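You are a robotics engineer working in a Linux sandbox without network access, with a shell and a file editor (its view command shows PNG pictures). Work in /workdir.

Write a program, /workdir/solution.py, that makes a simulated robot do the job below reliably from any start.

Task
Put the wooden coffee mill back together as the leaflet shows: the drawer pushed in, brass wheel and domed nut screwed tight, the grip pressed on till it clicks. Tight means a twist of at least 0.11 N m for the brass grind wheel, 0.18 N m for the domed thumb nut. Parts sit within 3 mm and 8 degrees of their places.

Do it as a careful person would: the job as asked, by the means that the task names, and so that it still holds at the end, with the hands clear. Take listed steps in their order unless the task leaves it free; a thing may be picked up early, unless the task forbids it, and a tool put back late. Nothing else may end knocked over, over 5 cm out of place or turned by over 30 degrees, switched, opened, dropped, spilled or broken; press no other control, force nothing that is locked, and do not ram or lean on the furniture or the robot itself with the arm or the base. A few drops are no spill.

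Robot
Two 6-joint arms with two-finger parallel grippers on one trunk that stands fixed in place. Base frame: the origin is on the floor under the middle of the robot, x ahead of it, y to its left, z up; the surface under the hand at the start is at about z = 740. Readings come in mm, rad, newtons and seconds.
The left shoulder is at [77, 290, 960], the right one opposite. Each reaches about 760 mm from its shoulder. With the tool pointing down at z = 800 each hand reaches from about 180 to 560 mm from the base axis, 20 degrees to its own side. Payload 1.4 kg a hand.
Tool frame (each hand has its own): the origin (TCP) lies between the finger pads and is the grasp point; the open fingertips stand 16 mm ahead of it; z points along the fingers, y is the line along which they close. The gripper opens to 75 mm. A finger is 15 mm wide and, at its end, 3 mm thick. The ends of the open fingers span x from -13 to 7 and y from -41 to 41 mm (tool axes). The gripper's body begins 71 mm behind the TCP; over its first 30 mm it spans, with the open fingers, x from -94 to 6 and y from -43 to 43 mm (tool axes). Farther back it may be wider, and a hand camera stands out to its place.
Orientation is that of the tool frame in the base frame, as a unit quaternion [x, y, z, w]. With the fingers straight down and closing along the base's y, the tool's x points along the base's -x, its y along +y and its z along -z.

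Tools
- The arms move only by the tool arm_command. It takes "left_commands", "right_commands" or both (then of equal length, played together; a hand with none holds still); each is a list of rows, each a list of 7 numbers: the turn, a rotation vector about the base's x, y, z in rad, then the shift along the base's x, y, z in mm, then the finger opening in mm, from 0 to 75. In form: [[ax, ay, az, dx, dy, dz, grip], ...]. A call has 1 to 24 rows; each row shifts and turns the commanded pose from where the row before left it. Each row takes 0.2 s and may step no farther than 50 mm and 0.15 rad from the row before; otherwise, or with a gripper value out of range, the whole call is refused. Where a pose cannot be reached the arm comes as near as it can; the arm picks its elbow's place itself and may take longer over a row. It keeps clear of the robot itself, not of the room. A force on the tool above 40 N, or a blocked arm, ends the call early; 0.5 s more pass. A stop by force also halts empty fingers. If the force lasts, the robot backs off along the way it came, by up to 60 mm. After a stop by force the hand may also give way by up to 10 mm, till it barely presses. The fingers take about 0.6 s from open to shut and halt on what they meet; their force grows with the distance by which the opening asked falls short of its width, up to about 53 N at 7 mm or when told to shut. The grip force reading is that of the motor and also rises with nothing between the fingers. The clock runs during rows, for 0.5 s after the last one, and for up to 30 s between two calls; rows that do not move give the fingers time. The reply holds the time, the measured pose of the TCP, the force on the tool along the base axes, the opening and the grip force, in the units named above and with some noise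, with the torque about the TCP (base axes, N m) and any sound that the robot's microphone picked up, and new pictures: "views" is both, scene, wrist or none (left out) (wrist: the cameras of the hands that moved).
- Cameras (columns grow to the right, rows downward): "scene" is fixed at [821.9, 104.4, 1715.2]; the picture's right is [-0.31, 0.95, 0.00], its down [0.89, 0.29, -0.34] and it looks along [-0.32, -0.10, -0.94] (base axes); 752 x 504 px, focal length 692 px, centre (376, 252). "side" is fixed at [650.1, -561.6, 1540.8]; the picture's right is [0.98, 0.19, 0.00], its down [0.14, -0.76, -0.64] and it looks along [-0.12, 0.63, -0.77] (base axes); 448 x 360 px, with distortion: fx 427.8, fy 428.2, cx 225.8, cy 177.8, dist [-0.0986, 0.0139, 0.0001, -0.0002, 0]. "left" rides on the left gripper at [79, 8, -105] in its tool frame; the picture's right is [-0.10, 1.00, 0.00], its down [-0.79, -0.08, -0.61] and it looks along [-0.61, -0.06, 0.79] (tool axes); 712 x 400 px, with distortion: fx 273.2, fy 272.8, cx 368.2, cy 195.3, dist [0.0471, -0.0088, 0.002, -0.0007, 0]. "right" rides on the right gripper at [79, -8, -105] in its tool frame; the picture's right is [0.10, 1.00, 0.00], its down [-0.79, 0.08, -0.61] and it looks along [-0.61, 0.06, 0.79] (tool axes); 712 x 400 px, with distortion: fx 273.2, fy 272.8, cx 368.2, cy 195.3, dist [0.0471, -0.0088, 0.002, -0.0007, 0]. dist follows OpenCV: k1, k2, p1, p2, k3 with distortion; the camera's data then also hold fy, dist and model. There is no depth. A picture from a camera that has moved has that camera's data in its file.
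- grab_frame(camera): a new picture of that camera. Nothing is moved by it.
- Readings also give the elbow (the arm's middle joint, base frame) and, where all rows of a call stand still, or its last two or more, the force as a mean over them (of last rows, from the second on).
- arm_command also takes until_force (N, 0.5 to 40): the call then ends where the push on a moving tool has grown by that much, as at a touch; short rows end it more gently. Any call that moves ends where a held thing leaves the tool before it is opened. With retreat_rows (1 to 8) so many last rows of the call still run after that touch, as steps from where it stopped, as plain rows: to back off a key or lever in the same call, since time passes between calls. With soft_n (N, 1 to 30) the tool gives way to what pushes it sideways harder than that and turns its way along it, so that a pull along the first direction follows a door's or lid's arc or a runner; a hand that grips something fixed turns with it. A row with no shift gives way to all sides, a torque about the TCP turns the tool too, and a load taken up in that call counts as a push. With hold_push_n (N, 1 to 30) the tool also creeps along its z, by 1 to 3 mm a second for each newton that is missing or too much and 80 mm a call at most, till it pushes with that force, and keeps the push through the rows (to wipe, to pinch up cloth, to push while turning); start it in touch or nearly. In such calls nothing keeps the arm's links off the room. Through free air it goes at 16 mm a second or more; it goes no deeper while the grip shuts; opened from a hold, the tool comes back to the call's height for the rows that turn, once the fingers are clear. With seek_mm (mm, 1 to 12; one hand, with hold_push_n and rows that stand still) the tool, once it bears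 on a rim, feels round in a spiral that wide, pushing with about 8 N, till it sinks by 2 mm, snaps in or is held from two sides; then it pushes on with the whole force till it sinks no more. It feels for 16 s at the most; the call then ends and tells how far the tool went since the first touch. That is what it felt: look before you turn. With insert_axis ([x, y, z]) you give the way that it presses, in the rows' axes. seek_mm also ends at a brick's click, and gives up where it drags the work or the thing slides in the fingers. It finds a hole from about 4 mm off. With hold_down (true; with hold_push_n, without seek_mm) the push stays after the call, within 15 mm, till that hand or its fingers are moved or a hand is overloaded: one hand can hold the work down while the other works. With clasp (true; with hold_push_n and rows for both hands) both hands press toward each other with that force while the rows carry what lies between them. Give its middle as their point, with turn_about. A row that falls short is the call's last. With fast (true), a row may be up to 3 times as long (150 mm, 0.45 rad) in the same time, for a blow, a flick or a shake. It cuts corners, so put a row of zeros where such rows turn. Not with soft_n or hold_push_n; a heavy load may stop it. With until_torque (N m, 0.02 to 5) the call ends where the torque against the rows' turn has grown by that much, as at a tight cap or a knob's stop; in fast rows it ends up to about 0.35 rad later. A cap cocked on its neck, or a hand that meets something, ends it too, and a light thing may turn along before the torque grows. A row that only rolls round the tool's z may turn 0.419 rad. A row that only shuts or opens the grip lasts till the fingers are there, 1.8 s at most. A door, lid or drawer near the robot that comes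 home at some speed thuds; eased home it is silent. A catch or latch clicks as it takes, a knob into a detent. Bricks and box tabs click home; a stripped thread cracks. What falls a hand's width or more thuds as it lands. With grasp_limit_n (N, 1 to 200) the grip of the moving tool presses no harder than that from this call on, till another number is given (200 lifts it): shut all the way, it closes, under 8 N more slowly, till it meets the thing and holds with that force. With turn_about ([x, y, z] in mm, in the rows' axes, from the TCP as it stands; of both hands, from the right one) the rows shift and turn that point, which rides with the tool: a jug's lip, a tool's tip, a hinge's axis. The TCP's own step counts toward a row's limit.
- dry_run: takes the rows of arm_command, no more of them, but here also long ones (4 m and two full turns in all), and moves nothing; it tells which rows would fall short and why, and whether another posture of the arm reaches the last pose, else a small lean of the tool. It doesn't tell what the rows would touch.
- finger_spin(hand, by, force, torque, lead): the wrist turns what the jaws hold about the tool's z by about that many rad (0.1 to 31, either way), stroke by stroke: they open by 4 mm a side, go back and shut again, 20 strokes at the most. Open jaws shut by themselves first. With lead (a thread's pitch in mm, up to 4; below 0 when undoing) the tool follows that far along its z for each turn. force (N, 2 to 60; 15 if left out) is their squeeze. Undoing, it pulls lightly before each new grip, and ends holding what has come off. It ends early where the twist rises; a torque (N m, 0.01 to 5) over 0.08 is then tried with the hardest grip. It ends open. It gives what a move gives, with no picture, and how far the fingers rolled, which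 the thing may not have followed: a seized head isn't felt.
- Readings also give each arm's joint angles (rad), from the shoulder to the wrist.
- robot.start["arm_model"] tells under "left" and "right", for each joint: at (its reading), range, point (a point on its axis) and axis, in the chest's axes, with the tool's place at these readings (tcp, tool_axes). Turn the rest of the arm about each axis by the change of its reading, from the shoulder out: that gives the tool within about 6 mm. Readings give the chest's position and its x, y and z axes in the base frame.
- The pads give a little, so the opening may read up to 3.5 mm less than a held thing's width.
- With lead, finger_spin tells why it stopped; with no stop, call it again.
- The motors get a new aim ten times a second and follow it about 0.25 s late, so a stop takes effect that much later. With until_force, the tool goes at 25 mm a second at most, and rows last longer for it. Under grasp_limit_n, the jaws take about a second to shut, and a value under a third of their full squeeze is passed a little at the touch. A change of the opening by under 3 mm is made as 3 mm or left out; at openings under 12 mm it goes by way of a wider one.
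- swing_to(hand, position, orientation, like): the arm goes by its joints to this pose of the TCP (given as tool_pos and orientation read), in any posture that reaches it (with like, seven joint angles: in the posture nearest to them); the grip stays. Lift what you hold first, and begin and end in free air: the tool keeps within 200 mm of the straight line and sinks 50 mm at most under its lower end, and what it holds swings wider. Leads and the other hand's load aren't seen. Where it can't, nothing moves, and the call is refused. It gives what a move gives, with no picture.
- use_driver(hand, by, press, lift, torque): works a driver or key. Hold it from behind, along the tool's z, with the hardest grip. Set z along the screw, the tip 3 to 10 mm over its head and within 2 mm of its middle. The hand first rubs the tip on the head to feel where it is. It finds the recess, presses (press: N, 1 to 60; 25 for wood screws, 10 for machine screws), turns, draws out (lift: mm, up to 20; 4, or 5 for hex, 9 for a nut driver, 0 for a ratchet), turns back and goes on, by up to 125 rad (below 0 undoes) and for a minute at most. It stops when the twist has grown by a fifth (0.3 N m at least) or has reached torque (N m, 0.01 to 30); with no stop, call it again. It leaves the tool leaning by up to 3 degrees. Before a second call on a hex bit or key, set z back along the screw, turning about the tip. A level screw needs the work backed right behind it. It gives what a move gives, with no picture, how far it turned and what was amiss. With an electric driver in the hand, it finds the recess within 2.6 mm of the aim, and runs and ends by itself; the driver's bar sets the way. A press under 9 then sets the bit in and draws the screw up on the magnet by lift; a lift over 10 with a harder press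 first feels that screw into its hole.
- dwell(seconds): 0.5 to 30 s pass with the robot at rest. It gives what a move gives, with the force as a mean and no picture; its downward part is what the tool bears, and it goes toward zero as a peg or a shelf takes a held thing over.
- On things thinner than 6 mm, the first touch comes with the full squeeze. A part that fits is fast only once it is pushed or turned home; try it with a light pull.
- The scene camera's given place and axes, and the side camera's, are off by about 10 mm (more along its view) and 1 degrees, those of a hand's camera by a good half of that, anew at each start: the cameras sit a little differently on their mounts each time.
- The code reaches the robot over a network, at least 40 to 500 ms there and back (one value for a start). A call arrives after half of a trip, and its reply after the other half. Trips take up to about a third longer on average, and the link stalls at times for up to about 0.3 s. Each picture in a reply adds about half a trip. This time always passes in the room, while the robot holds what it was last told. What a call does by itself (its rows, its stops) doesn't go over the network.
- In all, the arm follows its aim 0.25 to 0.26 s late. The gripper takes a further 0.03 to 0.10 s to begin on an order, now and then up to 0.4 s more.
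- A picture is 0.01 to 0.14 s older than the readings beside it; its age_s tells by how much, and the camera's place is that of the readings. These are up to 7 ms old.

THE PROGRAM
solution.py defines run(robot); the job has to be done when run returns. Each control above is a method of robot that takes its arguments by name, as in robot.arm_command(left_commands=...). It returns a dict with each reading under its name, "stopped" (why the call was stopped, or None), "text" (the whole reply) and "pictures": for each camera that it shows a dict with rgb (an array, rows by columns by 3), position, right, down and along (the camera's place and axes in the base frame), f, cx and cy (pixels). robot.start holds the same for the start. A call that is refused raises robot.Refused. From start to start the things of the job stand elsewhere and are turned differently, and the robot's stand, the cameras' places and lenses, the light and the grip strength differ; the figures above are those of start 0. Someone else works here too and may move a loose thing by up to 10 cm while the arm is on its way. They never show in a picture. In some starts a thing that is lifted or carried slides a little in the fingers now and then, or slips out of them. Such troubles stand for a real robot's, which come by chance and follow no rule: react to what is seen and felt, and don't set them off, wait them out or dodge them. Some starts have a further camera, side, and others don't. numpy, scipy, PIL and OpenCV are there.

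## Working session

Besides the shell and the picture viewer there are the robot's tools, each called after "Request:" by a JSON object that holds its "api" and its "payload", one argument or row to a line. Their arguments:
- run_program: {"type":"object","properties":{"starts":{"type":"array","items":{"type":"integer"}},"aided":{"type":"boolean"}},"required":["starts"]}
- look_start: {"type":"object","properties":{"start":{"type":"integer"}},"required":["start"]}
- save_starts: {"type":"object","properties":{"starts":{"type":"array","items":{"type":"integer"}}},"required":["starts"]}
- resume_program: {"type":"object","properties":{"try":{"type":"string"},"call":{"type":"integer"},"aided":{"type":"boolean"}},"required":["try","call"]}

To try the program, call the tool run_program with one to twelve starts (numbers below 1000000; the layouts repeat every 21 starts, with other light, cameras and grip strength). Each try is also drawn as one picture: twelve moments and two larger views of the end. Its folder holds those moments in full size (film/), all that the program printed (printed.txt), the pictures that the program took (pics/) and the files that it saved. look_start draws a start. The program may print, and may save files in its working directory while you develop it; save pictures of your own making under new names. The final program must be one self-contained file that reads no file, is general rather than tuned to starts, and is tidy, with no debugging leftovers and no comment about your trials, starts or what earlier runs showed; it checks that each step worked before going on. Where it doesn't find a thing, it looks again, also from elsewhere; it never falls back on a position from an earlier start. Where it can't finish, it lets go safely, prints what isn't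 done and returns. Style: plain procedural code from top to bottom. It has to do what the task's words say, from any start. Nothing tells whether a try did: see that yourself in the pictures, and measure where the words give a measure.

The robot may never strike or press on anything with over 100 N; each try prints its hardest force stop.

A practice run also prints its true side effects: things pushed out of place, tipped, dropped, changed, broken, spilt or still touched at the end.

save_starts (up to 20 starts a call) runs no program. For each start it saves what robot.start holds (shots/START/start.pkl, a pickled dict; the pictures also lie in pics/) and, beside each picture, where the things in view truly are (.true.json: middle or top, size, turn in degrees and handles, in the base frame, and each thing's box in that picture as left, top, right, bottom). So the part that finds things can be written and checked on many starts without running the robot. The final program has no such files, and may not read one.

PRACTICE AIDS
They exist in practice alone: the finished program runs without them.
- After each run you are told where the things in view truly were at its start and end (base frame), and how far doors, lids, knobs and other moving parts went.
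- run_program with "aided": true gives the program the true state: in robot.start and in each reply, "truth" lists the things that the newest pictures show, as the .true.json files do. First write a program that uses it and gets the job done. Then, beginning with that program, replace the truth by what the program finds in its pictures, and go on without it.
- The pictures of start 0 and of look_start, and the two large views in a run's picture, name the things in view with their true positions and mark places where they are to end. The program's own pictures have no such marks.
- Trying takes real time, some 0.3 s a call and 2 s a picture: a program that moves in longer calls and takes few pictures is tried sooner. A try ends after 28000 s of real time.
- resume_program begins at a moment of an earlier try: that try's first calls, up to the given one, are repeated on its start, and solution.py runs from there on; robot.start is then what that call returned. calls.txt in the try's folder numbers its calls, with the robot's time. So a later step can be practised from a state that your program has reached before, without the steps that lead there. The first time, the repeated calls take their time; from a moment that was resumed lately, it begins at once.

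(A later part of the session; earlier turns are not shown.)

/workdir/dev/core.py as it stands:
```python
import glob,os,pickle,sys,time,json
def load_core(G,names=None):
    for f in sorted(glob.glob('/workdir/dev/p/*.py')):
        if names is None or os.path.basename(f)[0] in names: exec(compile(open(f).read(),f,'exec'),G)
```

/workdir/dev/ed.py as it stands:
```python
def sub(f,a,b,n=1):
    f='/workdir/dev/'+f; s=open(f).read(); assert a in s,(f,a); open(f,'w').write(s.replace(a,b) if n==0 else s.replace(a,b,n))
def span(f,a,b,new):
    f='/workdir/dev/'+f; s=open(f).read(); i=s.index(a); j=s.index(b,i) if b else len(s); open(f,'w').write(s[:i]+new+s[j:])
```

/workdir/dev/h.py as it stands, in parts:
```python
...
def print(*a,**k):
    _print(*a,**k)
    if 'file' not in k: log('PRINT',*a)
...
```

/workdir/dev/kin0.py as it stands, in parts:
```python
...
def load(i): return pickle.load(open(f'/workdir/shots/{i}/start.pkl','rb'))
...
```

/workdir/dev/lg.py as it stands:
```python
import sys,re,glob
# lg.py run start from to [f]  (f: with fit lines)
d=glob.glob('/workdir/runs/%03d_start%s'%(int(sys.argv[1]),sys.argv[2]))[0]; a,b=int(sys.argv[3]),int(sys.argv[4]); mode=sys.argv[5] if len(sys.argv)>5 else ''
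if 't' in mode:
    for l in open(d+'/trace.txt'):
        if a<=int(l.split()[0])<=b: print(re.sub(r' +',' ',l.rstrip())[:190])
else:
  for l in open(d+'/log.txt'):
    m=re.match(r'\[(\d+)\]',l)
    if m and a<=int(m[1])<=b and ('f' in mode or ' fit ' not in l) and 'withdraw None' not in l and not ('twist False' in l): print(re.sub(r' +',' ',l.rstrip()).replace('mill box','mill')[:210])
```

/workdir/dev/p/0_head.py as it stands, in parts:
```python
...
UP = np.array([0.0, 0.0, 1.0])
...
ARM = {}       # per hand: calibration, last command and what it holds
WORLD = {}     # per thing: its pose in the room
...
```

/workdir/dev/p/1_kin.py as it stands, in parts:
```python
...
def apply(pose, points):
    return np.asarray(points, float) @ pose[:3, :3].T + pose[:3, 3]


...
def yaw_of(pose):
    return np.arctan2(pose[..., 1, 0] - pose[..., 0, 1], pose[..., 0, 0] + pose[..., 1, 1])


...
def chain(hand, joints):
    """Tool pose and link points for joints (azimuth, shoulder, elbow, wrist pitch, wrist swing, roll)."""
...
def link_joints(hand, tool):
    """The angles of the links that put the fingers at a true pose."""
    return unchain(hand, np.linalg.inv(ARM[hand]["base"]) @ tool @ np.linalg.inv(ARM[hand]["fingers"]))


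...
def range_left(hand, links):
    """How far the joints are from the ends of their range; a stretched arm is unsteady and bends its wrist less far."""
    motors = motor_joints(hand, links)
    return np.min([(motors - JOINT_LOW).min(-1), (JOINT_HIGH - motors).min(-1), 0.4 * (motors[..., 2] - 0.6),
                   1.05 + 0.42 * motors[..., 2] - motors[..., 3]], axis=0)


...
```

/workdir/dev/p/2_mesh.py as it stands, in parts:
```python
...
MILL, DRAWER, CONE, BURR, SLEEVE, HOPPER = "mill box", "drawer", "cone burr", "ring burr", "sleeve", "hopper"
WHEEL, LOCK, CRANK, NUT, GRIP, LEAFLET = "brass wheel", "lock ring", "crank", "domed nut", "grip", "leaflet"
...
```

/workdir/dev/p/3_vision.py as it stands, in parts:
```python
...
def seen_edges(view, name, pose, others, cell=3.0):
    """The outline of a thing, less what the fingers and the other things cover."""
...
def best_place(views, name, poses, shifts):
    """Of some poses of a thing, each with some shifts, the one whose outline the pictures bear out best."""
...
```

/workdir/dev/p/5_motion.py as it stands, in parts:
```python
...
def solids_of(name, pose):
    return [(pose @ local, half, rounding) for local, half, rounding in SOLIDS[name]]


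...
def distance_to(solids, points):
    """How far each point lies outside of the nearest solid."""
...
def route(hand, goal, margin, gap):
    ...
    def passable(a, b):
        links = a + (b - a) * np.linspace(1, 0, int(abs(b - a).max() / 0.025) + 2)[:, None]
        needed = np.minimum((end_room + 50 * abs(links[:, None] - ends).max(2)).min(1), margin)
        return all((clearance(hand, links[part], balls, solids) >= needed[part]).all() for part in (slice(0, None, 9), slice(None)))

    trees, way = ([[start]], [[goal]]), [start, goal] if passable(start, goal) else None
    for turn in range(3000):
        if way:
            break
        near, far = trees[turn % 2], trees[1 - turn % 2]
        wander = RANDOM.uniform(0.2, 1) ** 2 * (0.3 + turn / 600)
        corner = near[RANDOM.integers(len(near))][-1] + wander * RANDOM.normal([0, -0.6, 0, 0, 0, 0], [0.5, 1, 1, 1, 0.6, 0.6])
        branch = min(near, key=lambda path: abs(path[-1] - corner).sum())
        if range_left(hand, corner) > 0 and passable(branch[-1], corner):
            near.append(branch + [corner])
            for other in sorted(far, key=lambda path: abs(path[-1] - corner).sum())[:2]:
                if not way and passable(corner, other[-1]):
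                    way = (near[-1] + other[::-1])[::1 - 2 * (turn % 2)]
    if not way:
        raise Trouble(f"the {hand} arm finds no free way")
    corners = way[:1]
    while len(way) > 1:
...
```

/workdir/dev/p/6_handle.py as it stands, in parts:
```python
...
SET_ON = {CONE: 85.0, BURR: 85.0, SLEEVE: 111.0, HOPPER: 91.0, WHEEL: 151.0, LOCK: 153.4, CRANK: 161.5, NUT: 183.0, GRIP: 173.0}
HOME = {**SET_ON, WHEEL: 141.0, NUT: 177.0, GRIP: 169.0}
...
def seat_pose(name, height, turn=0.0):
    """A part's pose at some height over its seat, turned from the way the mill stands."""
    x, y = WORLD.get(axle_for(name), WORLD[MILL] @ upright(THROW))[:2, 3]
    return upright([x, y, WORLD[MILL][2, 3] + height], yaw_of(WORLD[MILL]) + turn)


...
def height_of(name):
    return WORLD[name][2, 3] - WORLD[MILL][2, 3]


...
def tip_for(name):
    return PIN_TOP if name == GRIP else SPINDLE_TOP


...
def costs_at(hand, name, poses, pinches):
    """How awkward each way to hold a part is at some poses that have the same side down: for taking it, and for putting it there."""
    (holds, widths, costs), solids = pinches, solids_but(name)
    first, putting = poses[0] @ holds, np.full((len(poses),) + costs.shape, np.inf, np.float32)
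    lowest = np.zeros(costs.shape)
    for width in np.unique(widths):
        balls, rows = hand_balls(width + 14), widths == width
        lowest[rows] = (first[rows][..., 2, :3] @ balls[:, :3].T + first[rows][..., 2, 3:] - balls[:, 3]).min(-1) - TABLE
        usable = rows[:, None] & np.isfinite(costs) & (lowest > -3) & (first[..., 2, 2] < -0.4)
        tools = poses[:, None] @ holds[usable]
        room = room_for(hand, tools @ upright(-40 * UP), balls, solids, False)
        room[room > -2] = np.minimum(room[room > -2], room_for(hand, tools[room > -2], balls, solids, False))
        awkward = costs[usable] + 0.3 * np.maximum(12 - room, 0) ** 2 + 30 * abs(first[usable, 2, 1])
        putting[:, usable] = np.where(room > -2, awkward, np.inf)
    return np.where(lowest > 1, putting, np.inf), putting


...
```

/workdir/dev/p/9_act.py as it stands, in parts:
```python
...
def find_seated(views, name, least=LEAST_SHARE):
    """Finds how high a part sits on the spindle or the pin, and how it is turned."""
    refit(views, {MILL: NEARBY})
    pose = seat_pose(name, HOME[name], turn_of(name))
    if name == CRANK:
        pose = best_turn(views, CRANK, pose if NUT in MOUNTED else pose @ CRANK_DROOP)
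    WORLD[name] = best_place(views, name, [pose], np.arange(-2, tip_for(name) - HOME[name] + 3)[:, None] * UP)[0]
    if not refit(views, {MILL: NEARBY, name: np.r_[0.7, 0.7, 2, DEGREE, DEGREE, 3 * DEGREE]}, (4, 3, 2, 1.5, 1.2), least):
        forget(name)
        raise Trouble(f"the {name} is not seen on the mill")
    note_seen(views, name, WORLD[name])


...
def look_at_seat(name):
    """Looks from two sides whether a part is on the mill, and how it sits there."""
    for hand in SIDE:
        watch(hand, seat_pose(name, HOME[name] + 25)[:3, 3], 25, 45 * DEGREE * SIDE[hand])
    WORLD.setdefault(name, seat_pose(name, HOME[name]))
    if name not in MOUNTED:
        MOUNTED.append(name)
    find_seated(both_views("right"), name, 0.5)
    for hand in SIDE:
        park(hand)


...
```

```bash
cd /workdir/dev; python3 lg.py 53 29 326 400 | cut -c1-170 | grep -v feel; python3 lg.py 53 29 362 398 t | cut -c1-170
```

```text
[328] hold [ 0.1 2.8 200.5] yaw -59.5 lean 0.8 tip [ 3.1 -0.5]
[331] unsettled [ 0.8 3. -2. ]
[338] lower False [ -2.2 -6.3 189.8] yaw -59.7 lean 1.3 TRUE brass wheel [ -5.1 -7.4 190. ] yaw 24.0 tilt 2 | mill [497. -20.] 98.0 0
[341] hold [ -2.9 -5.6 198.9] yaw -58.7 lean 0.9 tip [ 3. -0.5]
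[350] lower False [ -2. -5.9 190.1] yaw -59.7 lean 1.4 TRUE brass wheel [ -3.1 -7.6 190. ] yaw 24.0 tilt 2 | mill [497. -20.] 98.0 0
[353] hold [ -0.8 -6.7 196.7] yaw -59.8 lean 0.9 tip [ 3. -0.7]
[364] lower True [ 1. -1.4 151.8] yaw -60.2 lean 0.3 TRUE brass wheel [ -0.3 -2. 153. ] yaw 23.0 tilt 0 | mill [497. -20.] 98.0 0
[371] seated brass wheel 7.1 [ 0.1 -2.5 148.1] yaw -124.9 lean 0.8 TRUE brass wheel [ 0. 0. 150.] yaw -41.0 tilt 0 | mill [497. -20.] 98.0 0
[371] strokes right [ 40. 82.6 -22.4]
[376] seated brass wheel 41.6 [ 0.3 -2.5 182.6] yaw -124.7 lean 2.0 TRUE brass wheel [ 0. 0. 150.] yaw -41.0 tilt 0 | mill [497. -20.] 98.0 0
[380] PRINT Trying again, as the fingers have slid off the brass wheel.
[384] EXTRA {'right hand out of reach, approached as far as the arm can': "row 5 (row 5: the arm can't take that pose from this posture; short by 7.0 mm and 0.052 rad)"}
[384] PRINT Trying again, as the right arm was stopped on its way.
[391] seated brass wheel 7.8 [ 1.9 1. 148.8] yaw -124.7 lean 0.7 TRUE brass wheel [ 0. 0. 150.] yaw -41.0 tilt 0 | mill [497. -20.] 98.0 0
[393] strokes right [ 37. 83.3 -16.7]
[397] seated brass wheel 7.3 [ 2.1 0.3 148.3] yaw -124.7 lean 1.3 TRUE brass wheel [ 0. 0. 150.] yaw -41.0 tilt 0 | mill [497. -20.] 98.0 0
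362 follow glide l 6 t 809.8 [506.6 -15. 913.2] hd -2 p 40 lag [-2.8 2. -0.7] 1.2 F [ 0. 0.8 -0.4] gap 30.7 59.9
363 follow glide l 5 t 811.5 [506.2 -15.8 911. ] hd -2 p 41 lag [-2.7 2. 1. ] 0.9 F [-0.7 0.3 2.1] gap 30.7 60.1
365 follow travel r 16 t 815.9 [ 391. -397.5 1020.9] hd -0 p 20 lag [ 1. 2.3 -1.9] 0.4 F [-0.1 -0.4 -0.8] gap 74.9 0.1
366 follow start_thread l 14 t 819.4 [507.2 -13.2 910.4] hd -68 p 41 lag [ 0.1 -5.5 8.8] 1.5 F [-1.2 -0.2 1. ] gap 30.7 59.9
367 let_go rise_from l 2 t 820.8 [507.4 -11.6 909.3] hd -67 p 40 lag [ 0.2 -4.1 7.7] 1.3 F [-0.5 1. 0. ] gap 42.9 0.0
368 follow glide l 8 t 823.1 [508.1 -10.9 956.9] hd -67 p 40 lag [ 0.1 0.3 -2.9] 0.6 F [-3. 1.7 -1. ] gap 42.9 0.2
372 follow travel l 18 t 829.6 [ 388.3 400.2 1019.2] hd 0 p 19 lag [ 0.9 -0.3 -0.5] 0.3 F [ 0.2 -0.5 0.3] gap 42.9 0.1
373 follow travel r 22 t 835.1 [529.2 53.8 992.7] hd 31 p 54 lag [-0.2 -0.3 1.3] 0.4 F [-1.2 -1.2 -0.3] gap 42.9 0.1
374 follow travel r 9 t 837.7 [505.9 -21.9 946.9] hd 28 p 39 lag [ 1.6 0.7 -2.3] 0.7 F [0.7 0.3 0.9] gap 42.9 0.1
377 follow glide r 4 t 840.2 [507.4 -22.3 944.1] hd 28 p 40 lag [ 0.9 -0.8 1.7] 0.6 F [-0.6 -0.2 -0.5] gap 42.9 0.1
378 follow screw_down r 14 t 843.8 [510.8 -23.7 943.5] hd 83 p 40 lag [-0.9 0.7 1. ] 0.5 F [-0.1 0.5 0.8] gap 42.9 0.1
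379 follow screw_down r 14 t 849.8 [504. -19.9 941.3] hd 15 p 39 lag [-5.1 -1.2 -7.8] 37.6 F [0.9 0.6 0.8] gap 5.3 12.9
380 follow screw_down r 14 t 853.3 [505.5 -13.8 941.9] hd -22 p 39 lag [-0.9 1.3 -0.4] 1.0 F [-0.8 -0.1 1. ] gap 5.3 12.1
381 let_go withdraw r 7 t 855.7 [506. -13.9 941.3] hd -22 p 39 lag [-0.6 1.4 -1. ] 1.0 F [ 0.6 -0.3 -0.4] gap 31.4 0.1
382 follow glide r 14 t 859.2 [500.8 -17.7 936.9] hd -22 p 36 lag [ 1.3 1.7 -2.7] 0.4 F [1.1 1.4 1.5] gap 31.4 0.2
383 follow travel r 23 t 866.2 [ 303.9 -303.7 1521.1] hd -2 p 116 jaw 22 lag [ 172.4 -454.3 50.7] 158.6 F [ 1.2 -0.3 -2.2] gap 31.4 0.2
384 follow travel r 23 t 868.1 [ 210.2 -341.9 1559.9] hd -6 p 125 jaw 13 lag [ 83.2 -494.7 91.5] 167.6 F [-1.4 0.2 -0.5] gap 31.4 0.0
385 follow travel r 23 t 873.5 [ 384.3 -395.8 1015.7] hd -1 p 19 lag [-4.2 3.5 -1.2] 1.3 F [-2.4 1. -1.3] gap 31.4 0.0
387 follow travel l 19 t 878.9 [459.5 10.1 975.2] hd -38 p 51 lag [0.9 0.5 3.7] 0.4 F [-0.6 0.2 0. ] gap 74.9 0.1
388 follow travel r 16 t 883.3 [ 420.8 -107.1 979.9] hd 54 p 48 lag [-3.5 1.4 0.4] 1.3 F [ 0.1 0.9 -0.6] gap 74.9 0.0
392 follow travel l 17 t 889.2 [ 391. 399.9 1020.2] hd -0 p 20 lag [ 1. 0.1 -2.5] 0.3 F [ 0. -0.4 -0.1] gap 74.9 0.1
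393 follow travel r 14 t 892.7 [ 385.2 -398.1 1018.8] hd -1 p 20 lag [-4.6 3.8 -1. ] 1.3 F [-1.3 0.6 0.5] gap 74.9 0.1
394 follow travel r 21 t 899.9 [521.9 54.9 992.6] hd 35 p 51 lag [-4.6 1.6 1.2] 1.3 F [-0.8 -0.2 -0.8] gap 41.9 0.0
395 follow travel r 9 t 902.4 [496.8 -17.6 950.7] hd 31 p 36 lag [-2.9 4.5 -1.9] 1.0 F [0.6 0.1 0.8] gap 41.9 0.0
398 follow glide r 10 t 906.2 [500. -17.9 908.5] hd 31 p 37 lag [-2.7 4.4 2.5] 1.2 F [-0.2 0.3 0.2] gap 41.9 0.0
```

```bash
cd /workdir/dev; cat > x.py <<'E'
from ed import *
sub('p/9_act.py','''    WORLD[name] = best_place(views, name, [pose], np.arange(-2, tip_for(name) - HOME[name] + 3)[:, None] * UP)[0]
''','''    highest = max(height_of(name), SET_ON[name]) + 4
    WORLD[name] = best_place(views, name, [pose], np.arange(-2, highest - HOME[name])[:, None] * UP)[0]
''')
sub('p/9_act.py','WORLD.setdefault(name, seat_pose(name, HOME[name]))','WORLD.setdefault(name, seat_pose(name, tip_for(name)))')
sub('p/5_motion.py','if range_left(hand, corner) > 0 and passable(branch[-1], corner):','if range_left(hand, corner) > 0 and chain(hand, corner)[0][2, 3] < 1200 and passable(branch[-1], corner):')
sub('p/6_handle.py','awkward = costs[usable] + 0.3 * np.maximum(12 - room, 0) ** 2 + 30 * abs(first[usable, 2, 1])','''awkward = (costs[usable] + 0.3 * np.maximum(12 - room, 0) ** 2 + 30 * abs(first[usable, 2, 1])
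                   + 25 * np.maximum(link_joints(hand, tools)[..., 2] - 2.2, 0))''')
E
python3 x.py; grep -n "def wrap\|inspect_hold" h.py | cut -c1-120; for s in 30 27 34; do echo == $s; grep -a "PRINT" ../runs/053_start$s/log.txt | cut -c1-150; done; python3 lg.py 53 30 300 420 | grep -v overlook | cut -c1-170 | head -30
```

```text
76:def wrap(fname,after=None,before=None):
113:    wrap('inspect_hold',lambda r,h:log('  hold',rel(ARM[h]['load'][0]),'tip',(WORLD[SPINDLE]-WORLD[MILL])[:2,3]))
== 30
[458] PRINT Trying again, as the brass wheel is not where it was.
[492] PRINT Trying again, as the brass wheel is not where it was.
[860] PRINT DONE 860
== 27
[308] PRINT Trying again, as the brass wheel is not where it was.
[646] PRINT DONE 646
== 34
[138] PRINT Trying again, as the cone burr is not where it was.
[283] PRINT    [283] STOP stopped in row 4 (right hand): the held thing left the tool; the commanded pose is now the measured one
[283] PRINT Trying again, as the hopper slipped out of the fingers.
[458] PRINT    [458] STOP stopped in row 8 (left hand): the held thing left the tool; the commanded pose is now the measured one
[458] PRINT Trying again, as the lock ring slipped out of the fingers.
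[486] PRINT Trying again, as the lock ring is not where it was.
[725] PRINT DONE 725
[319] cands lock ring 1 | 0.57 0.91 [441. 204.] 0 | 0.31 0.55 [441. 206.] 90 | 0.15 0.38 [ 641. -373.] 90
[319] cands lock ring 8 | 0.61 0.90 [441. 204.] 0 | 0.40 0.90 [441. 204.] 0 | 0.31 0.90 [441. 204.] 0 | 0.27 0.44 [441. 205.] 90
[324] cands lock ring 2 | 0.57 0.91 [443. 204.] 0 | 0.56 0.91 [443. 204.] 0 | 0.25 0.45 [440. 202.] 90 | 0.21 0.38 [437. 209.] 90
[325] examined lock ring True [442.7 204. 744.2] 0 TRUE [440.0, 207.0, 744.0] tilt 0 yaw 82.0
[325] take sleeve right hd -5 p 37 [ 565.8 -186.9 740. ] lean 0 cpu 97
[329] shut at [ 7.4 0.3 21.5]
[331] took sleeve gap 14.6
[331] ease 128
[336] hold [ -0.3 -0.2 203.7] yaw -44.3 lean 1.0 tip [-0.1 -0.2]
[349] lower True [ 0.3 -0.2 112.8] yaw -44.7 lean 0.1 TRUE sleeve [ 0. 0. 111.] yaw 52.0 tilt 2 | mill [468. -16.] 83.0 0
[354] seated sleeve 0.7 [ -0.2 0.4 111.7] yaw -44.7 lean 0.6 TRUE sleeve [ 0. 0. 111.] yaw 52.0 tilt 0 | mill [468. -16.] 83.0 0
[355] CK sleeve call 355 t 746.3 cpu 100
[377] cands lock ring 1 | 0.55 0.89 [442. 204.] 0 | 0.27 0.49 [442. 206.] 90 | 0.16 0.57 [ 637. -379.] 0 | 0.15 0.37 [ 638. -375.] 90
[377] cands lock ring 8 | 0.56 0.88 [442. 203.] 0 | 0.41 0.88 [442. 203.] 0 | 0.32 0.88 [442. 203.] 0 | 0.24 0.45 [442. 206.] 90
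[382] cands lock ring 2 | 0.61 0.93 [443. 204.] 0 | 0.60 0.93 [443. 204.] 0 | 0.23 0.43 [437. 209.] 90 | 0.17 0.32 [438. 200.] 90
[383] examined lock ring True [442.7 204.3 744.2] 0 TRUE [440.0, 207.0, 744.0] tilt 0 yaw 82.0
[383] take hopper right hd 69 p 40 [ 471.3 -231.3 740. ] lean 0 cpu 104
[391] unsettled [1.1 0.8 0.9]
[391] shut at [32.3 0.8 46.8]
[393] took hopper gap 19.7
[393] ease 122
[399] hold [ -2.7 -0.6 204.1] yaw -176.5 lean 0.4 tip [ 0.1 -0.2]
[414] lower True [ 0.9 -0.2 91.7] yaw -179.8 lean 0.2 TRUE hopper [ 0.1 -1. 91. ] yaw 4.0 tilt 1 | mill [468. -16.] 83.0 0
[419] seated hopper 0.7 [ 0.2 -0.5 91.7] yaw -175.9 lean 0.3 TRUE hopper [ 0.1 -1. 91. ] yaw 4.0 tilt 0 | mill [468. -16.] 83.0 0
```

```bash
cd /workdir/dev; python3 lg.py 53 30 425 530 f | grep -v "overlook" | grep -a "wheel\|PRINT" | grep -v "fit 9" | cut -c1-170 | head -40
```

```text
[432] fit 1 brass wheel 1.00/39 d[0. 0. 0.] 0.0
[456] take brass wheel left hd -40 p 40 [424.5 112.3 740. ] lean 0 cpu 114
[458] fit 1 brass wheel 0.33/96 d[ 2.5 -1.2 1.1] 0.0
[458] fit 1 brass wheel 0.36/96 d[-1.1 -0. -0. ] 0.0
[458] PRINT Trying again, as the brass wheel is not where it was.
[478] cands brass wheel 1 | 0.56 0.94 [429. 110.] 0 | 0.24 0.49 [429. 112.] 90
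[478] fit 8 brass wheel 0.98/176 d[-0.1 0.9 -0. ] 0.0
[478] fit 8 brass wheel 0.53/179 d[-0.1 -0.7 -0.3] 1.7
[478] fit 8 brass wheel 0.97/176 d[-0.1 0.4 -0. ] 0.0
[478] fit 8 brass wheel 0.38/172 d[0.6 0.1 0. ] 0.6
[478] fit 8 brass wheel 0.98/176 d[-1. 0.9 -0. ] 0.0
[478] fit 8 brass wheel 0.45/186 d[-1.2 1.2 0. ] 7.8
[478] fit 8 brass wheel 0.33/155 d[-0.7 -3. 0. ] 1.1
[478] cands brass wheel 8 | 0.59 0.93 [429. 109.] 0 | 0.45 0.92 [429. 109.] 0 | 0.36 0.92 [429. 109.] 0 | 0.29 0.50 [427. 114.] 90
[483] fit 2 brass wheel 0.96/148 d[ 0.5 -1.1 0.1] 0.0
[483] fit 2 brass wheel 0.97/147 d[ 0.2 -0.1 0.1] 0.0
[483] fit 2 brass wheel 0.96/147 d[ 0.7 -0.1 0.1] 0.0
[483] fit 2 brass wheel 0.52/102 d[ 1.3 -0.5 -0. ] 8.1
[483] fit 2 brass wheel 0.37/105 d[ 0.9 -0.3 -0. ] 5.2
[483] cands brass wheel 2 | 0.52 0.91 [429. 110.] 0 | 0.47 0.90 [429. 110.] 0 | 0.24 0.47 [425. 113.] 90
[484] examined brass wheel True [429.2 109.9 746.3] 0 TRUE [426.0, 112.0, 746.0] tilt 0 yaw 100.0
[490] take brass wheel left hd -40 p 40 [429.2 109.9 740.1] lean 0 cpu 123
[492] fit 1 brass wheel 0.49/92 d[ 1.1 -1.9 -0.5] 0.0
[492] fit 1 brass wheel 0.49/97 d[ 0.4 -0.9 -0.9] 0.0
[492] PRINT Trying again, as the brass wheel is not where it was.
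[512] cands brass wheel 1 | 0.56 0.93 [429. 109.] 0 | 0.22 0.45 [428. 112.] 90
[512] fit 8 brass wheel 0.98/176 d[-0.3 1.7 0.1] 0.0
[512] fit 8 brass wheel 0.53/174 d[ 1.5 0.1 -0.2] 4.4
[512] fit 8 brass wheel 0.97/176 d[0.2 0.7 0.1] 0.0
[512] fit 8 brass wheel 0.48/171 d[ 0.6 -0.1 -0.2] 2.9
[512] fit 8 brass wheel 0.97/176 d[0.2 0.7 0.1] 0.0
[512] fit 8 brass wheel 0.51/177 d[-0.9 1.3 -0.2] 3.0
[512] fit 8 brass wheel 0.32/148 d[ 0.3 -0.9 0.1] 2.3
[512] cands brass wheel 8 | 0.59 0.93 [429. 109.] 0 | 0.43 0.92 [429. 109.] 0 | 0.29 0.51 [427. 114.] 90 | 0.29 0.92 [429. 109.] 0
[517] fit 2 brass wheel 0.97/147 d[ 0.4 -0.8 -0. ] 0.0
[517] fit 2 brass wheel 0.95/148 d[ 0.6 -1.5 -0. ] 0.0
[517] fit 2 brass wheel 0.95/148 d[ 0.6 -1.5 -0. ] 0.0
[517] fit 2 brass wheel 0.52/101 d[ 0.2 -0. -0. ] 1.4
[517] fit 2 brass wheel 0.38/110 d[-0.9 0.3 -0.1] 0.8
[517] cands brass wheel 2 | 0.49 0.89 [429. 110.] 0 | 0.47 0.89 [429. 110.] 0 | 0.23 0.48 [425. 113.] 90
```

```bash
cd /workdir/runs/053_start30; ls ov_*_c458_* ov_*_c492_*; python3 ../../dev/lg.py 53 30 519 532 f | cut -c1-150 | head; python3 - <<'E'
import cv2,glob,numpy as np
fs=[sorted(glob.glob('ov_*_c458_*'))[0],sorted(glob.glob('ov_*_c492_*'))[0],sorted(glob.glob('ov_*_c52[5-9]_wheel*'))[0]]
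cv2.imwrite('/workdir/v/a.png',np.hstack([cv2.imread(f)[::-1,::-1][150:650,450:950] for f in fs]))
E
```

```text
ov_209_c458_wheel_left.jpg
ov_210_c458_wheel_left.jpg
ov_231_c492_wheel_left.jpg
ov_232_c492_wheel_left.jpg
[523] fit 2 lock ring 1.00/124 d[ 0.1 -0.6 -0. ] 0.0
[523] fit 2 lock ring 1.00/123 d[ 0.6 -0.5 0. ] 0.0
[523] fit 2 lock ring 1.00/123 d[ 0.6 -0.5 0. ] 0.0
[523] fit 2 lock ring 0.43/87 d[ 0. 0.3 -0. ] 0.6
[523] fit 2 lock ring 0.38/95 d[ 0.2 0.1 -0. ] 2.6
[523] cands lock ring 2 | 0.66 0.92 [443. 204.] 0 | 0.58 0.92 [443. 204.] 0 | 0.21 0.38 [441. 203.] 90 | 0.17 0.34 [437. 209.] 90
[524] examined lock ring True [443.1 204.5 744.3] 0 TRUE [440.0, 207.0, 744.0] tilt 0 yaw 82.0
[524] take brass wheel left hd -40 p 40 [429. 110.1 740.1] lean 0 cpu 132
[526] fit 1 brass wheel 0.57/95 d[ 2.1 -1.4 -0.6] 0.0
[526] fit 1 brass wheel 0.57/95 d[ 2.1 -1.4 -0.6] 0.0
```

View /workdir/v/a.png

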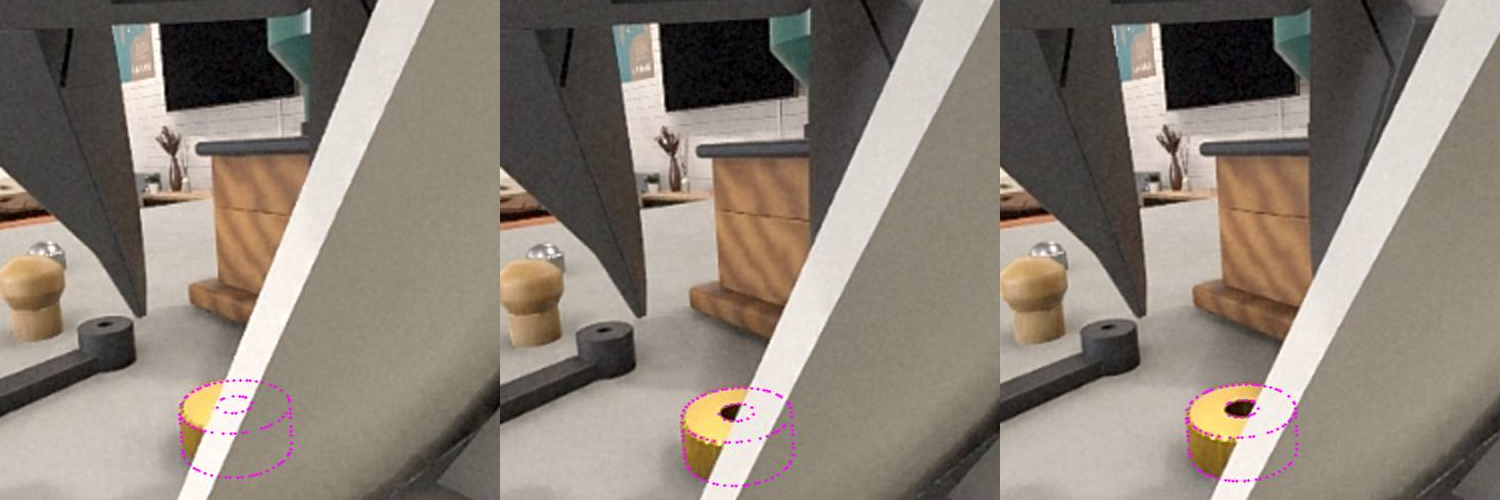

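```bash
cd /workdir/dev; sed -n 1,94p p/3_vision.py
```

```text
# ---------------------------------------------------------------- seeing

def to_pixels(view, points):
    """Pixel places of points given in the camera's axes."""
    depth = np.maximum(points[..., 2], 1.0)
    x, y = np.clip(points[..., 0] / depth, -2, 2), np.clip(points[..., 1] / depth, -1.3, 1.3)
    (k1, k2, p1, p2, k3), lens = view["dist"], view["lens"]
    r = x * x + y * y
    gain = 1 + r * (k1 + r * (k2 + r * k3))
    return np.stack([lens[0, 0] * (x * gain + 2 * p1 * x * y + p2 * (r + 2 * x * x)) + lens[0, 2],
                     lens[1, 1] * (y * gain + p1 * (r + 2 * y * y) + 2 * p2 * x * y) + lens[1, 2]], -1)


def to_rays(view, pixels):
    """Directions, in the camera's axes, in which these pixels look."""
    flat = cv2.undistortPointsIter(np.asarray(pixels, float)[:, None], view["lens"], view["dist"], None, None, (3, 20, 1e-9))
    return np.c_[flat[:, 0], np.ones(len(flat))]


def values_at(image, pixels):
    """The values of the nearest pixels."""
    column, row = np.moveaxis(np.rint(pixels).astype(int), -1, 0)
    return image[np.clip(row, 0, image.shape[0] - 1), np.clip(column, 0, image.shape[1] - 1)]


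def hidden(points, triangles):
    """Which points lie behind one of the triangles; all in the camera's axes."""
    a, b, c = triangles[:, 0], triangles[:, 1], triangles[:, 2]
    volume = (a * np.cross(b, c)).sum(1)
    a, b, c, volume = (values[volume < -1e-3] for values in (a, b, c, volume))
    u, v, w = ((np.cross(p, q) / volume[:, None]) @ points.T for p, q in ((b, c), (c, a), (a, b)))
    return ((u >= 0) & (v >= 0) & (w >= 0) & (u + v + w > 1 + 0.7 / np.linalg.norm(points, axis=1))).any(0)


def outline(view, shape, place, screens=(), cell=3.0):
    """Indices of the edge points of a shape that the camera sees; place takes the shape to the camera's axes."""
    eye = -place[:3, 3] @ place[:3, :3]
    facing = np.einsum("nkj,nj->nk", shape["normals"], eye - shape["points"]) > 0
    index = np.r_[np.where(facing[:, 0] != facing[:, 1])[0], np.where(shape["sharp"] & facing.all(1))[0]]
    points = apply(place, shape["points"][index])
    pixels = to_pixels(view, points)
    keep = np.where((points[:, 2] > 25) & values_at(view["free"], pixels).astype(bool))[0]
    keep = keep[np.unique((pixels[keep] // cell) @ [1, 4096], return_index=True)[1]]
    for triangles in (apply(place, shape["triangles"]), *screens):
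        keep = keep[~hidden(points[keep], triangles)]
    return index[keep]


def edge_frame(view, points, along):
    """Pixel places and unit normals, in the picture, of edge points given in the camera's axes."""
    pixels = to_pixels(view, points)
    way = to_pixels(view, points + 0.1 * along) - pixels
    way /= np.linalg.norm(way, axis=-1, keepdims=True) + 1e-9
    return pixels, np.stack([-way[..., 1], way[..., 0]], -1)


def find_edges(view, pixels, normals, reach):
    """Distance along each normal to the likeliest edge in the picture, and how clear that edge is (0 to 1)."""
    steps = np.arange(-np.ceil(reach) - 1.5, np.ceil(reach) + 1.6, 0.5)
    runs = np.array([-1.2, 0, 1.2])[:, None] * (normals[:, ::-1] * [1, -1])[:, None]
    places = (pixels[:, None] + steps[:, None] * normals[:, None])[:, :, None] + runs[:, None]
    samples = cv2.remap(view["image"], places.reshape(len(pixels), -1, 2).astype(np.float32), None, cv2.INTER_LINEAR,
                        borderMode=cv2.BORDER_REPLICATE)
    profile = samples.reshape(len(pixels), len(steps), 3, 3).mean(2)
    slope = np.linalg.norm(profile[:, 2:] - profile[:, :-2], axis=-1)
    before, here, after = slope[:, :-2], slope[:, 1:-1], slope[:, 2:]
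    clear = ((here >= after) & (here > before)) * here ** 2 / (here ** 2 + 9.0 ** 2)
    row, best = np.arange(len(pixels)), (clear * here ** 0.25 * np.exp(-(steps[2:-2] / reach) ** 2)).argmax(1)
    peak = np.clip((after - before) / (2 * here - before - after + 1e-6), -1, 1)[row, best]
    return steps[best + 2] + 0.25 * peak, clear[row, best]


def edge_rows(view, shape, pose, index, reach):
    """For edge points of a shape: where they are in the room, the picture's offset there, its rate per mm and its weight."""
    place = np.linalg.inv(view["pose"]) @ pose
    points = apply(place, shape["points"][index])
    pixels, normals = edge_frame(view, points, shape["along"][index] @ place[:3, :3].T)
    offset, clear = find_edges(view, pixels, normals, reach)
    rate = ((to_pixels(view, points[:, None] + 0.01 * view["pose"][:3, :3]) - pixels[:, None]) * normals[:, None]).sum(-1) / 0.01
    return apply(pose, shape["points"][index]), offset, rate, clear / (1 + (offset / (0.4 * reach)) ** 2)


def camera_pose(picture):
    left, _, right = np.linalg.svd(np.column_stack([picture["right"], picture["down"], picture["along"]]))
    return pose_of(left @ right, picture["position"])


def finger_poses(tool, gap):
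    return {side: tool @ upright([0, side * gap / 2, 0]) for side in FINGERS}


def blot(mask, view, points, margin):
    """Blanks the part of a picture mask that these room points span."""
    local = apply(np.linalg.inv(view["pose"]), points)
```

```bash
cd /workdir/dev; cat > t75.py <<'E'
from lay import *
for fn in sorted(glob.glob('/workdir/runs/05[3]*/ck_cal.pkl')+glob.glob('/workdir/runs/049*/ck_cal.pkl')):
    c=pickle.load(open(fn,'rb')); t=c['DEV']['truth']; W=c['WORLD']; L=t.get(LEAFLET)
    print(fn[14:26],W[LEAFLET][:3,3],'%.1f'%np.degrees(yaw_of(W[LEAFLET])),L and (L['centre'],L['yaw']),'mill err',W[MILL][:2,3]-t[MILL]['centre'][:2],'%.1f'%(np.degrees(yaw_of(W[MILL]))-t[MILL]['yaw']), 'leaf err', L and W[LEAFLET][:2,3]-L['centre'][:2])
E
python3 t75.py | sed 's/  */ /g'; cat > t76.py <<'E'
from lay import *
f=pickle.load(open('/workdir/runs/053_start30/fit_458_wheel.pkl','rb')); ARM.update(f['ARM']); WORLD.update(f['WORLD']); v=f['views'][0]
print('eye in leaflet frame',apply(np.linalg.inv(WORLD[LEAFLET]),v['pose'][:3,3]),'wheel',apply(np.linalg.inv(WORLD[LEAFLET]),WORLD[WHEEL][:3,3]), distance_to(solids_of(LEAFLET,WORLD[LEAFLET]),v['pose'][:3,3]))
print(len(seen_edges(v,WHEEL,WORLD[WHEEL],WORLD)),len(seen_edges(v,WHEEL,WORLD[WHEEL],{})))
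E
python3 t76.py
```

```text
049_start11/ [278.5 -23.5 743.6] 88.2 ([282.0, -24.0, 873.0], 88.0) mill err [-3.7 1.4] 0.0 leaf err [-3.5 0.5]
049_start14/ [256. -11.6 743.4] 90.0 ([261.0, -10.0, 873.0], 90.0) mill err [-6. -1.7] -0.4 leaf err [-5. -1.6]
049_start16/ [259.5 0.2 743.4] 89.3 ([266.0, 1.0, 873.0], 89.0) mill err [-6.4 -0.5] 0.1 leaf err [-6.5 -0.8]
049_start17/ [267.4 14.2 743.9] 90.0 ([262.0, 14.0, 873.0], 90.0) mill err [5.3 3.9] 0.2 leaf err [5.4 0.2]
049_start18/ [268.8 -12.1 742.5] 89.9 ([261.0, -10.0, 873.0], 90.0) mill err [ 7.8 -1.9] -0.4 leaf err [ 7.8 -2.1]
049_start19/ [264.1 -6.4 742. ] 89.9 ([261.0, -10.0, 873.0], 90.0) mill err [2.4 2.5] 0.3 leaf err [3.1 3.6]
049_start2/c [258.9 -9.1 743. ] 90.4 ([261.0, -10.0, 873.0], 90.0) mill err [-2.2 1.8] 0.6 leaf err [-2.1 0.9]
049_start4/c [280. -4.7 742.8] 89.8 ([267.0, -3.0, 873.0], 90.0) mill err [12.7 -3.8] -0.1 leaf err [13. -1.7]
049_start7/c [267.7 2.9 743.6] 91.8 ([269.0, 3.0, 873.0], 91.0) mill err [-1.7 0.5] 0.0 leaf err [-1.3 -0.1]
053_start21/ [271.6 65.4 743.5] 77.6 ([271.0, 70.0, 873.0], 78.0) mill err [ 0.1 -6.2] -0.3 leaf err [ 0.6 -4.6]
053_start22/ [263.7 2.1 743.5] 88.2 ([269.0, 2.0, 873.0], 88.0) mill err [-5.3 0.4] 0.5 leaf err [-5.3 0.1]
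053_start24/ [262.9 9.5 742.9] 89.2 ([270.0, 9.0, 873.0], 89.0) mill err [-7.3 1.1] -0.2 leaf err [-7.1 0.5]
053_start26/ [270.3 6.9 742.4] 93.1 ([275.0, 5.0, 873.0], 93.0) mill err [-5. 2.] 0.1 leaf err [-4.7 1.9]
053_start27/ [275.8 -10.7 743.4] 89.6 ([275.0, -13.0, 873.0], 89.0) mill err [0.9 1.7] 0.1 leaf err [0.8 2.3]
053_start29/ [296.3 -11.9 743.4] 92.7 ([285.0, -13.0, 873.0], 92.0) mill err [11.7 4.1] 0.8 leaf err [11.3 1.1]
053_start30/ [273.6 -34.6 738.4] 87.6 ([278.0, -26.0, 873.0], 87.0) mill err [ 0.7 -2.8] 0.1 leaf err [-4.4 -8.6]
053_start31/ [272.2 -8.5 743.1] 89.6 ([286.0, -4.0, 873.0], 90.0) mill err [-13.1 -5.5] -0.5 leaf err [-13.8 -4.5]
053_start34/ [257.8 -4. 743.1] 90.7 ([261.0, -10.0, 873.0], 90.0) mill err [-3.6 8.1] 0.6 leaf err [-3.2 6. ]
053_start39/ [269.5 -11.8 743.1] 90.0 ([261.0, -10.0, 873.0], 90.0) mill err [ 8.3 -1.1] -0.5 leaf err [ 8.5 -1.8]
eye in leaflet frame [241.1 -38.5  90.3] wheel [ 153.1 -144.6    2.7] 31.058285713336492
98 98
```

```bash
cd /workdir/runs; for d in 053*; do echo $d $(grep -a "fit .* leaflet" $d/log.txt | sed 's/.*fit \([0-9]*\).* leaflet \([^]]*\]\).*/\1: \2/' | head -4 | tr '\n' ';'); done | sed 's/  */ /g'; ls */views.pkl | head -3;  ls */views.pkl | wc -l; du -sh /workdir/runs; df -h /workdir | tail -1
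```

```text
053_start21 34: 0.76/4225 d[-3.7 9.6 2.8];18: 0.77/2251 d[ 0.4 -0.1 0.5];18: 0.80/2247 d[ 0. -0.1 0.1];35: 0.77/4440 d[-0. -0. 0.];
053_start22 34: 0.81/3971 d[-7. -1.4 3.6];18: 0.84/2564 d[-0.2 -0.5 -0.1];18: 0.84/2566 d[ 0. -0.1 0. ];35: 0.85/4382 d[-0. 0.2 -0.1];
053_start24 34: 0.84/4246 d[-0.2 5.1 2.6];18: 0.84/2333 d[ 0.1 -0.5 -0.1];18: 0.83/2341 d[ 0. 0. -0.1];35: 0.84/4573 d[0.1 0.9 0.5];
053_start26 34: 0.80/4382 d[-0.4 0.6 2.8];18: 0.81/2462 d[-0.4 1.9 -0.4];18: 0.81/2449 d[-0.1 0.5 -0.2];35: 0.77/4638 d[ 0.1 -0.2 0.2];
053_start27 34: 0.76/4013 d[-3.3 -0.7 2.7];18: 0.75/2354 d[-0. -1.8 -0.1];18: 0.77/2359 d[ 0. -1.7 0.3];35: 0.79/4434 d[ 0. -2.4 0.5];
053_start29 34: 0.65/3869 d[ 3.5 -0.5 0.9];18: 0.81/2223 d[ 1.4 -0.5 1.2];18: 0.88/2214 d[ 0.4 -2.5 1.2];35: 0.86/4110 d[ 0. -0.3 0. ];
053_start30 34: 0.52/4136 d[ 2.4 -0.9 -1.2];18: 0.59/2430 d[ 1.6 2.7 -0.6];18: 0.62/2427 d[ 1.3 2.2 -0.2];35: 0.60/4450 d[1.3 1.5 0.4];
053_start31 34: 0.74/3647 d[-6.2 1.3 3.2];18: 0.83/2133 d[-0.5 1.8 -0. ];18: 0.84/2096 d[ 0.1 0.3 -0. ];35: 0.86/3858 d[-0.2 0. -0. ];
053_start34 34: 0.67/4168 d[-1.5 -0.3 1.5];18: 0.74/2479 d[0.2 0.1 1. ];18: 0.79/2497 d[ 0. -0.2 -0. ];35: 0.84/4391 d[0.1 0.4 0.7];
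053_start39 34: 0.80/3911 d[1.9 0.8 1.8];18: 0.83/2163 d[ 0.4 -0.4 0.6];18: 0.82/2154 d[ 0.2 -0.1 0.4];35: 0.84/4098 d[-0.1 -0.1 0.2];
010_start1/views.pkl
010_start7/views.pkl
036_start0/views.pkl
13
8.5G	/workdir/runs
/dev/vda        252G   11G   71G  13% /
```

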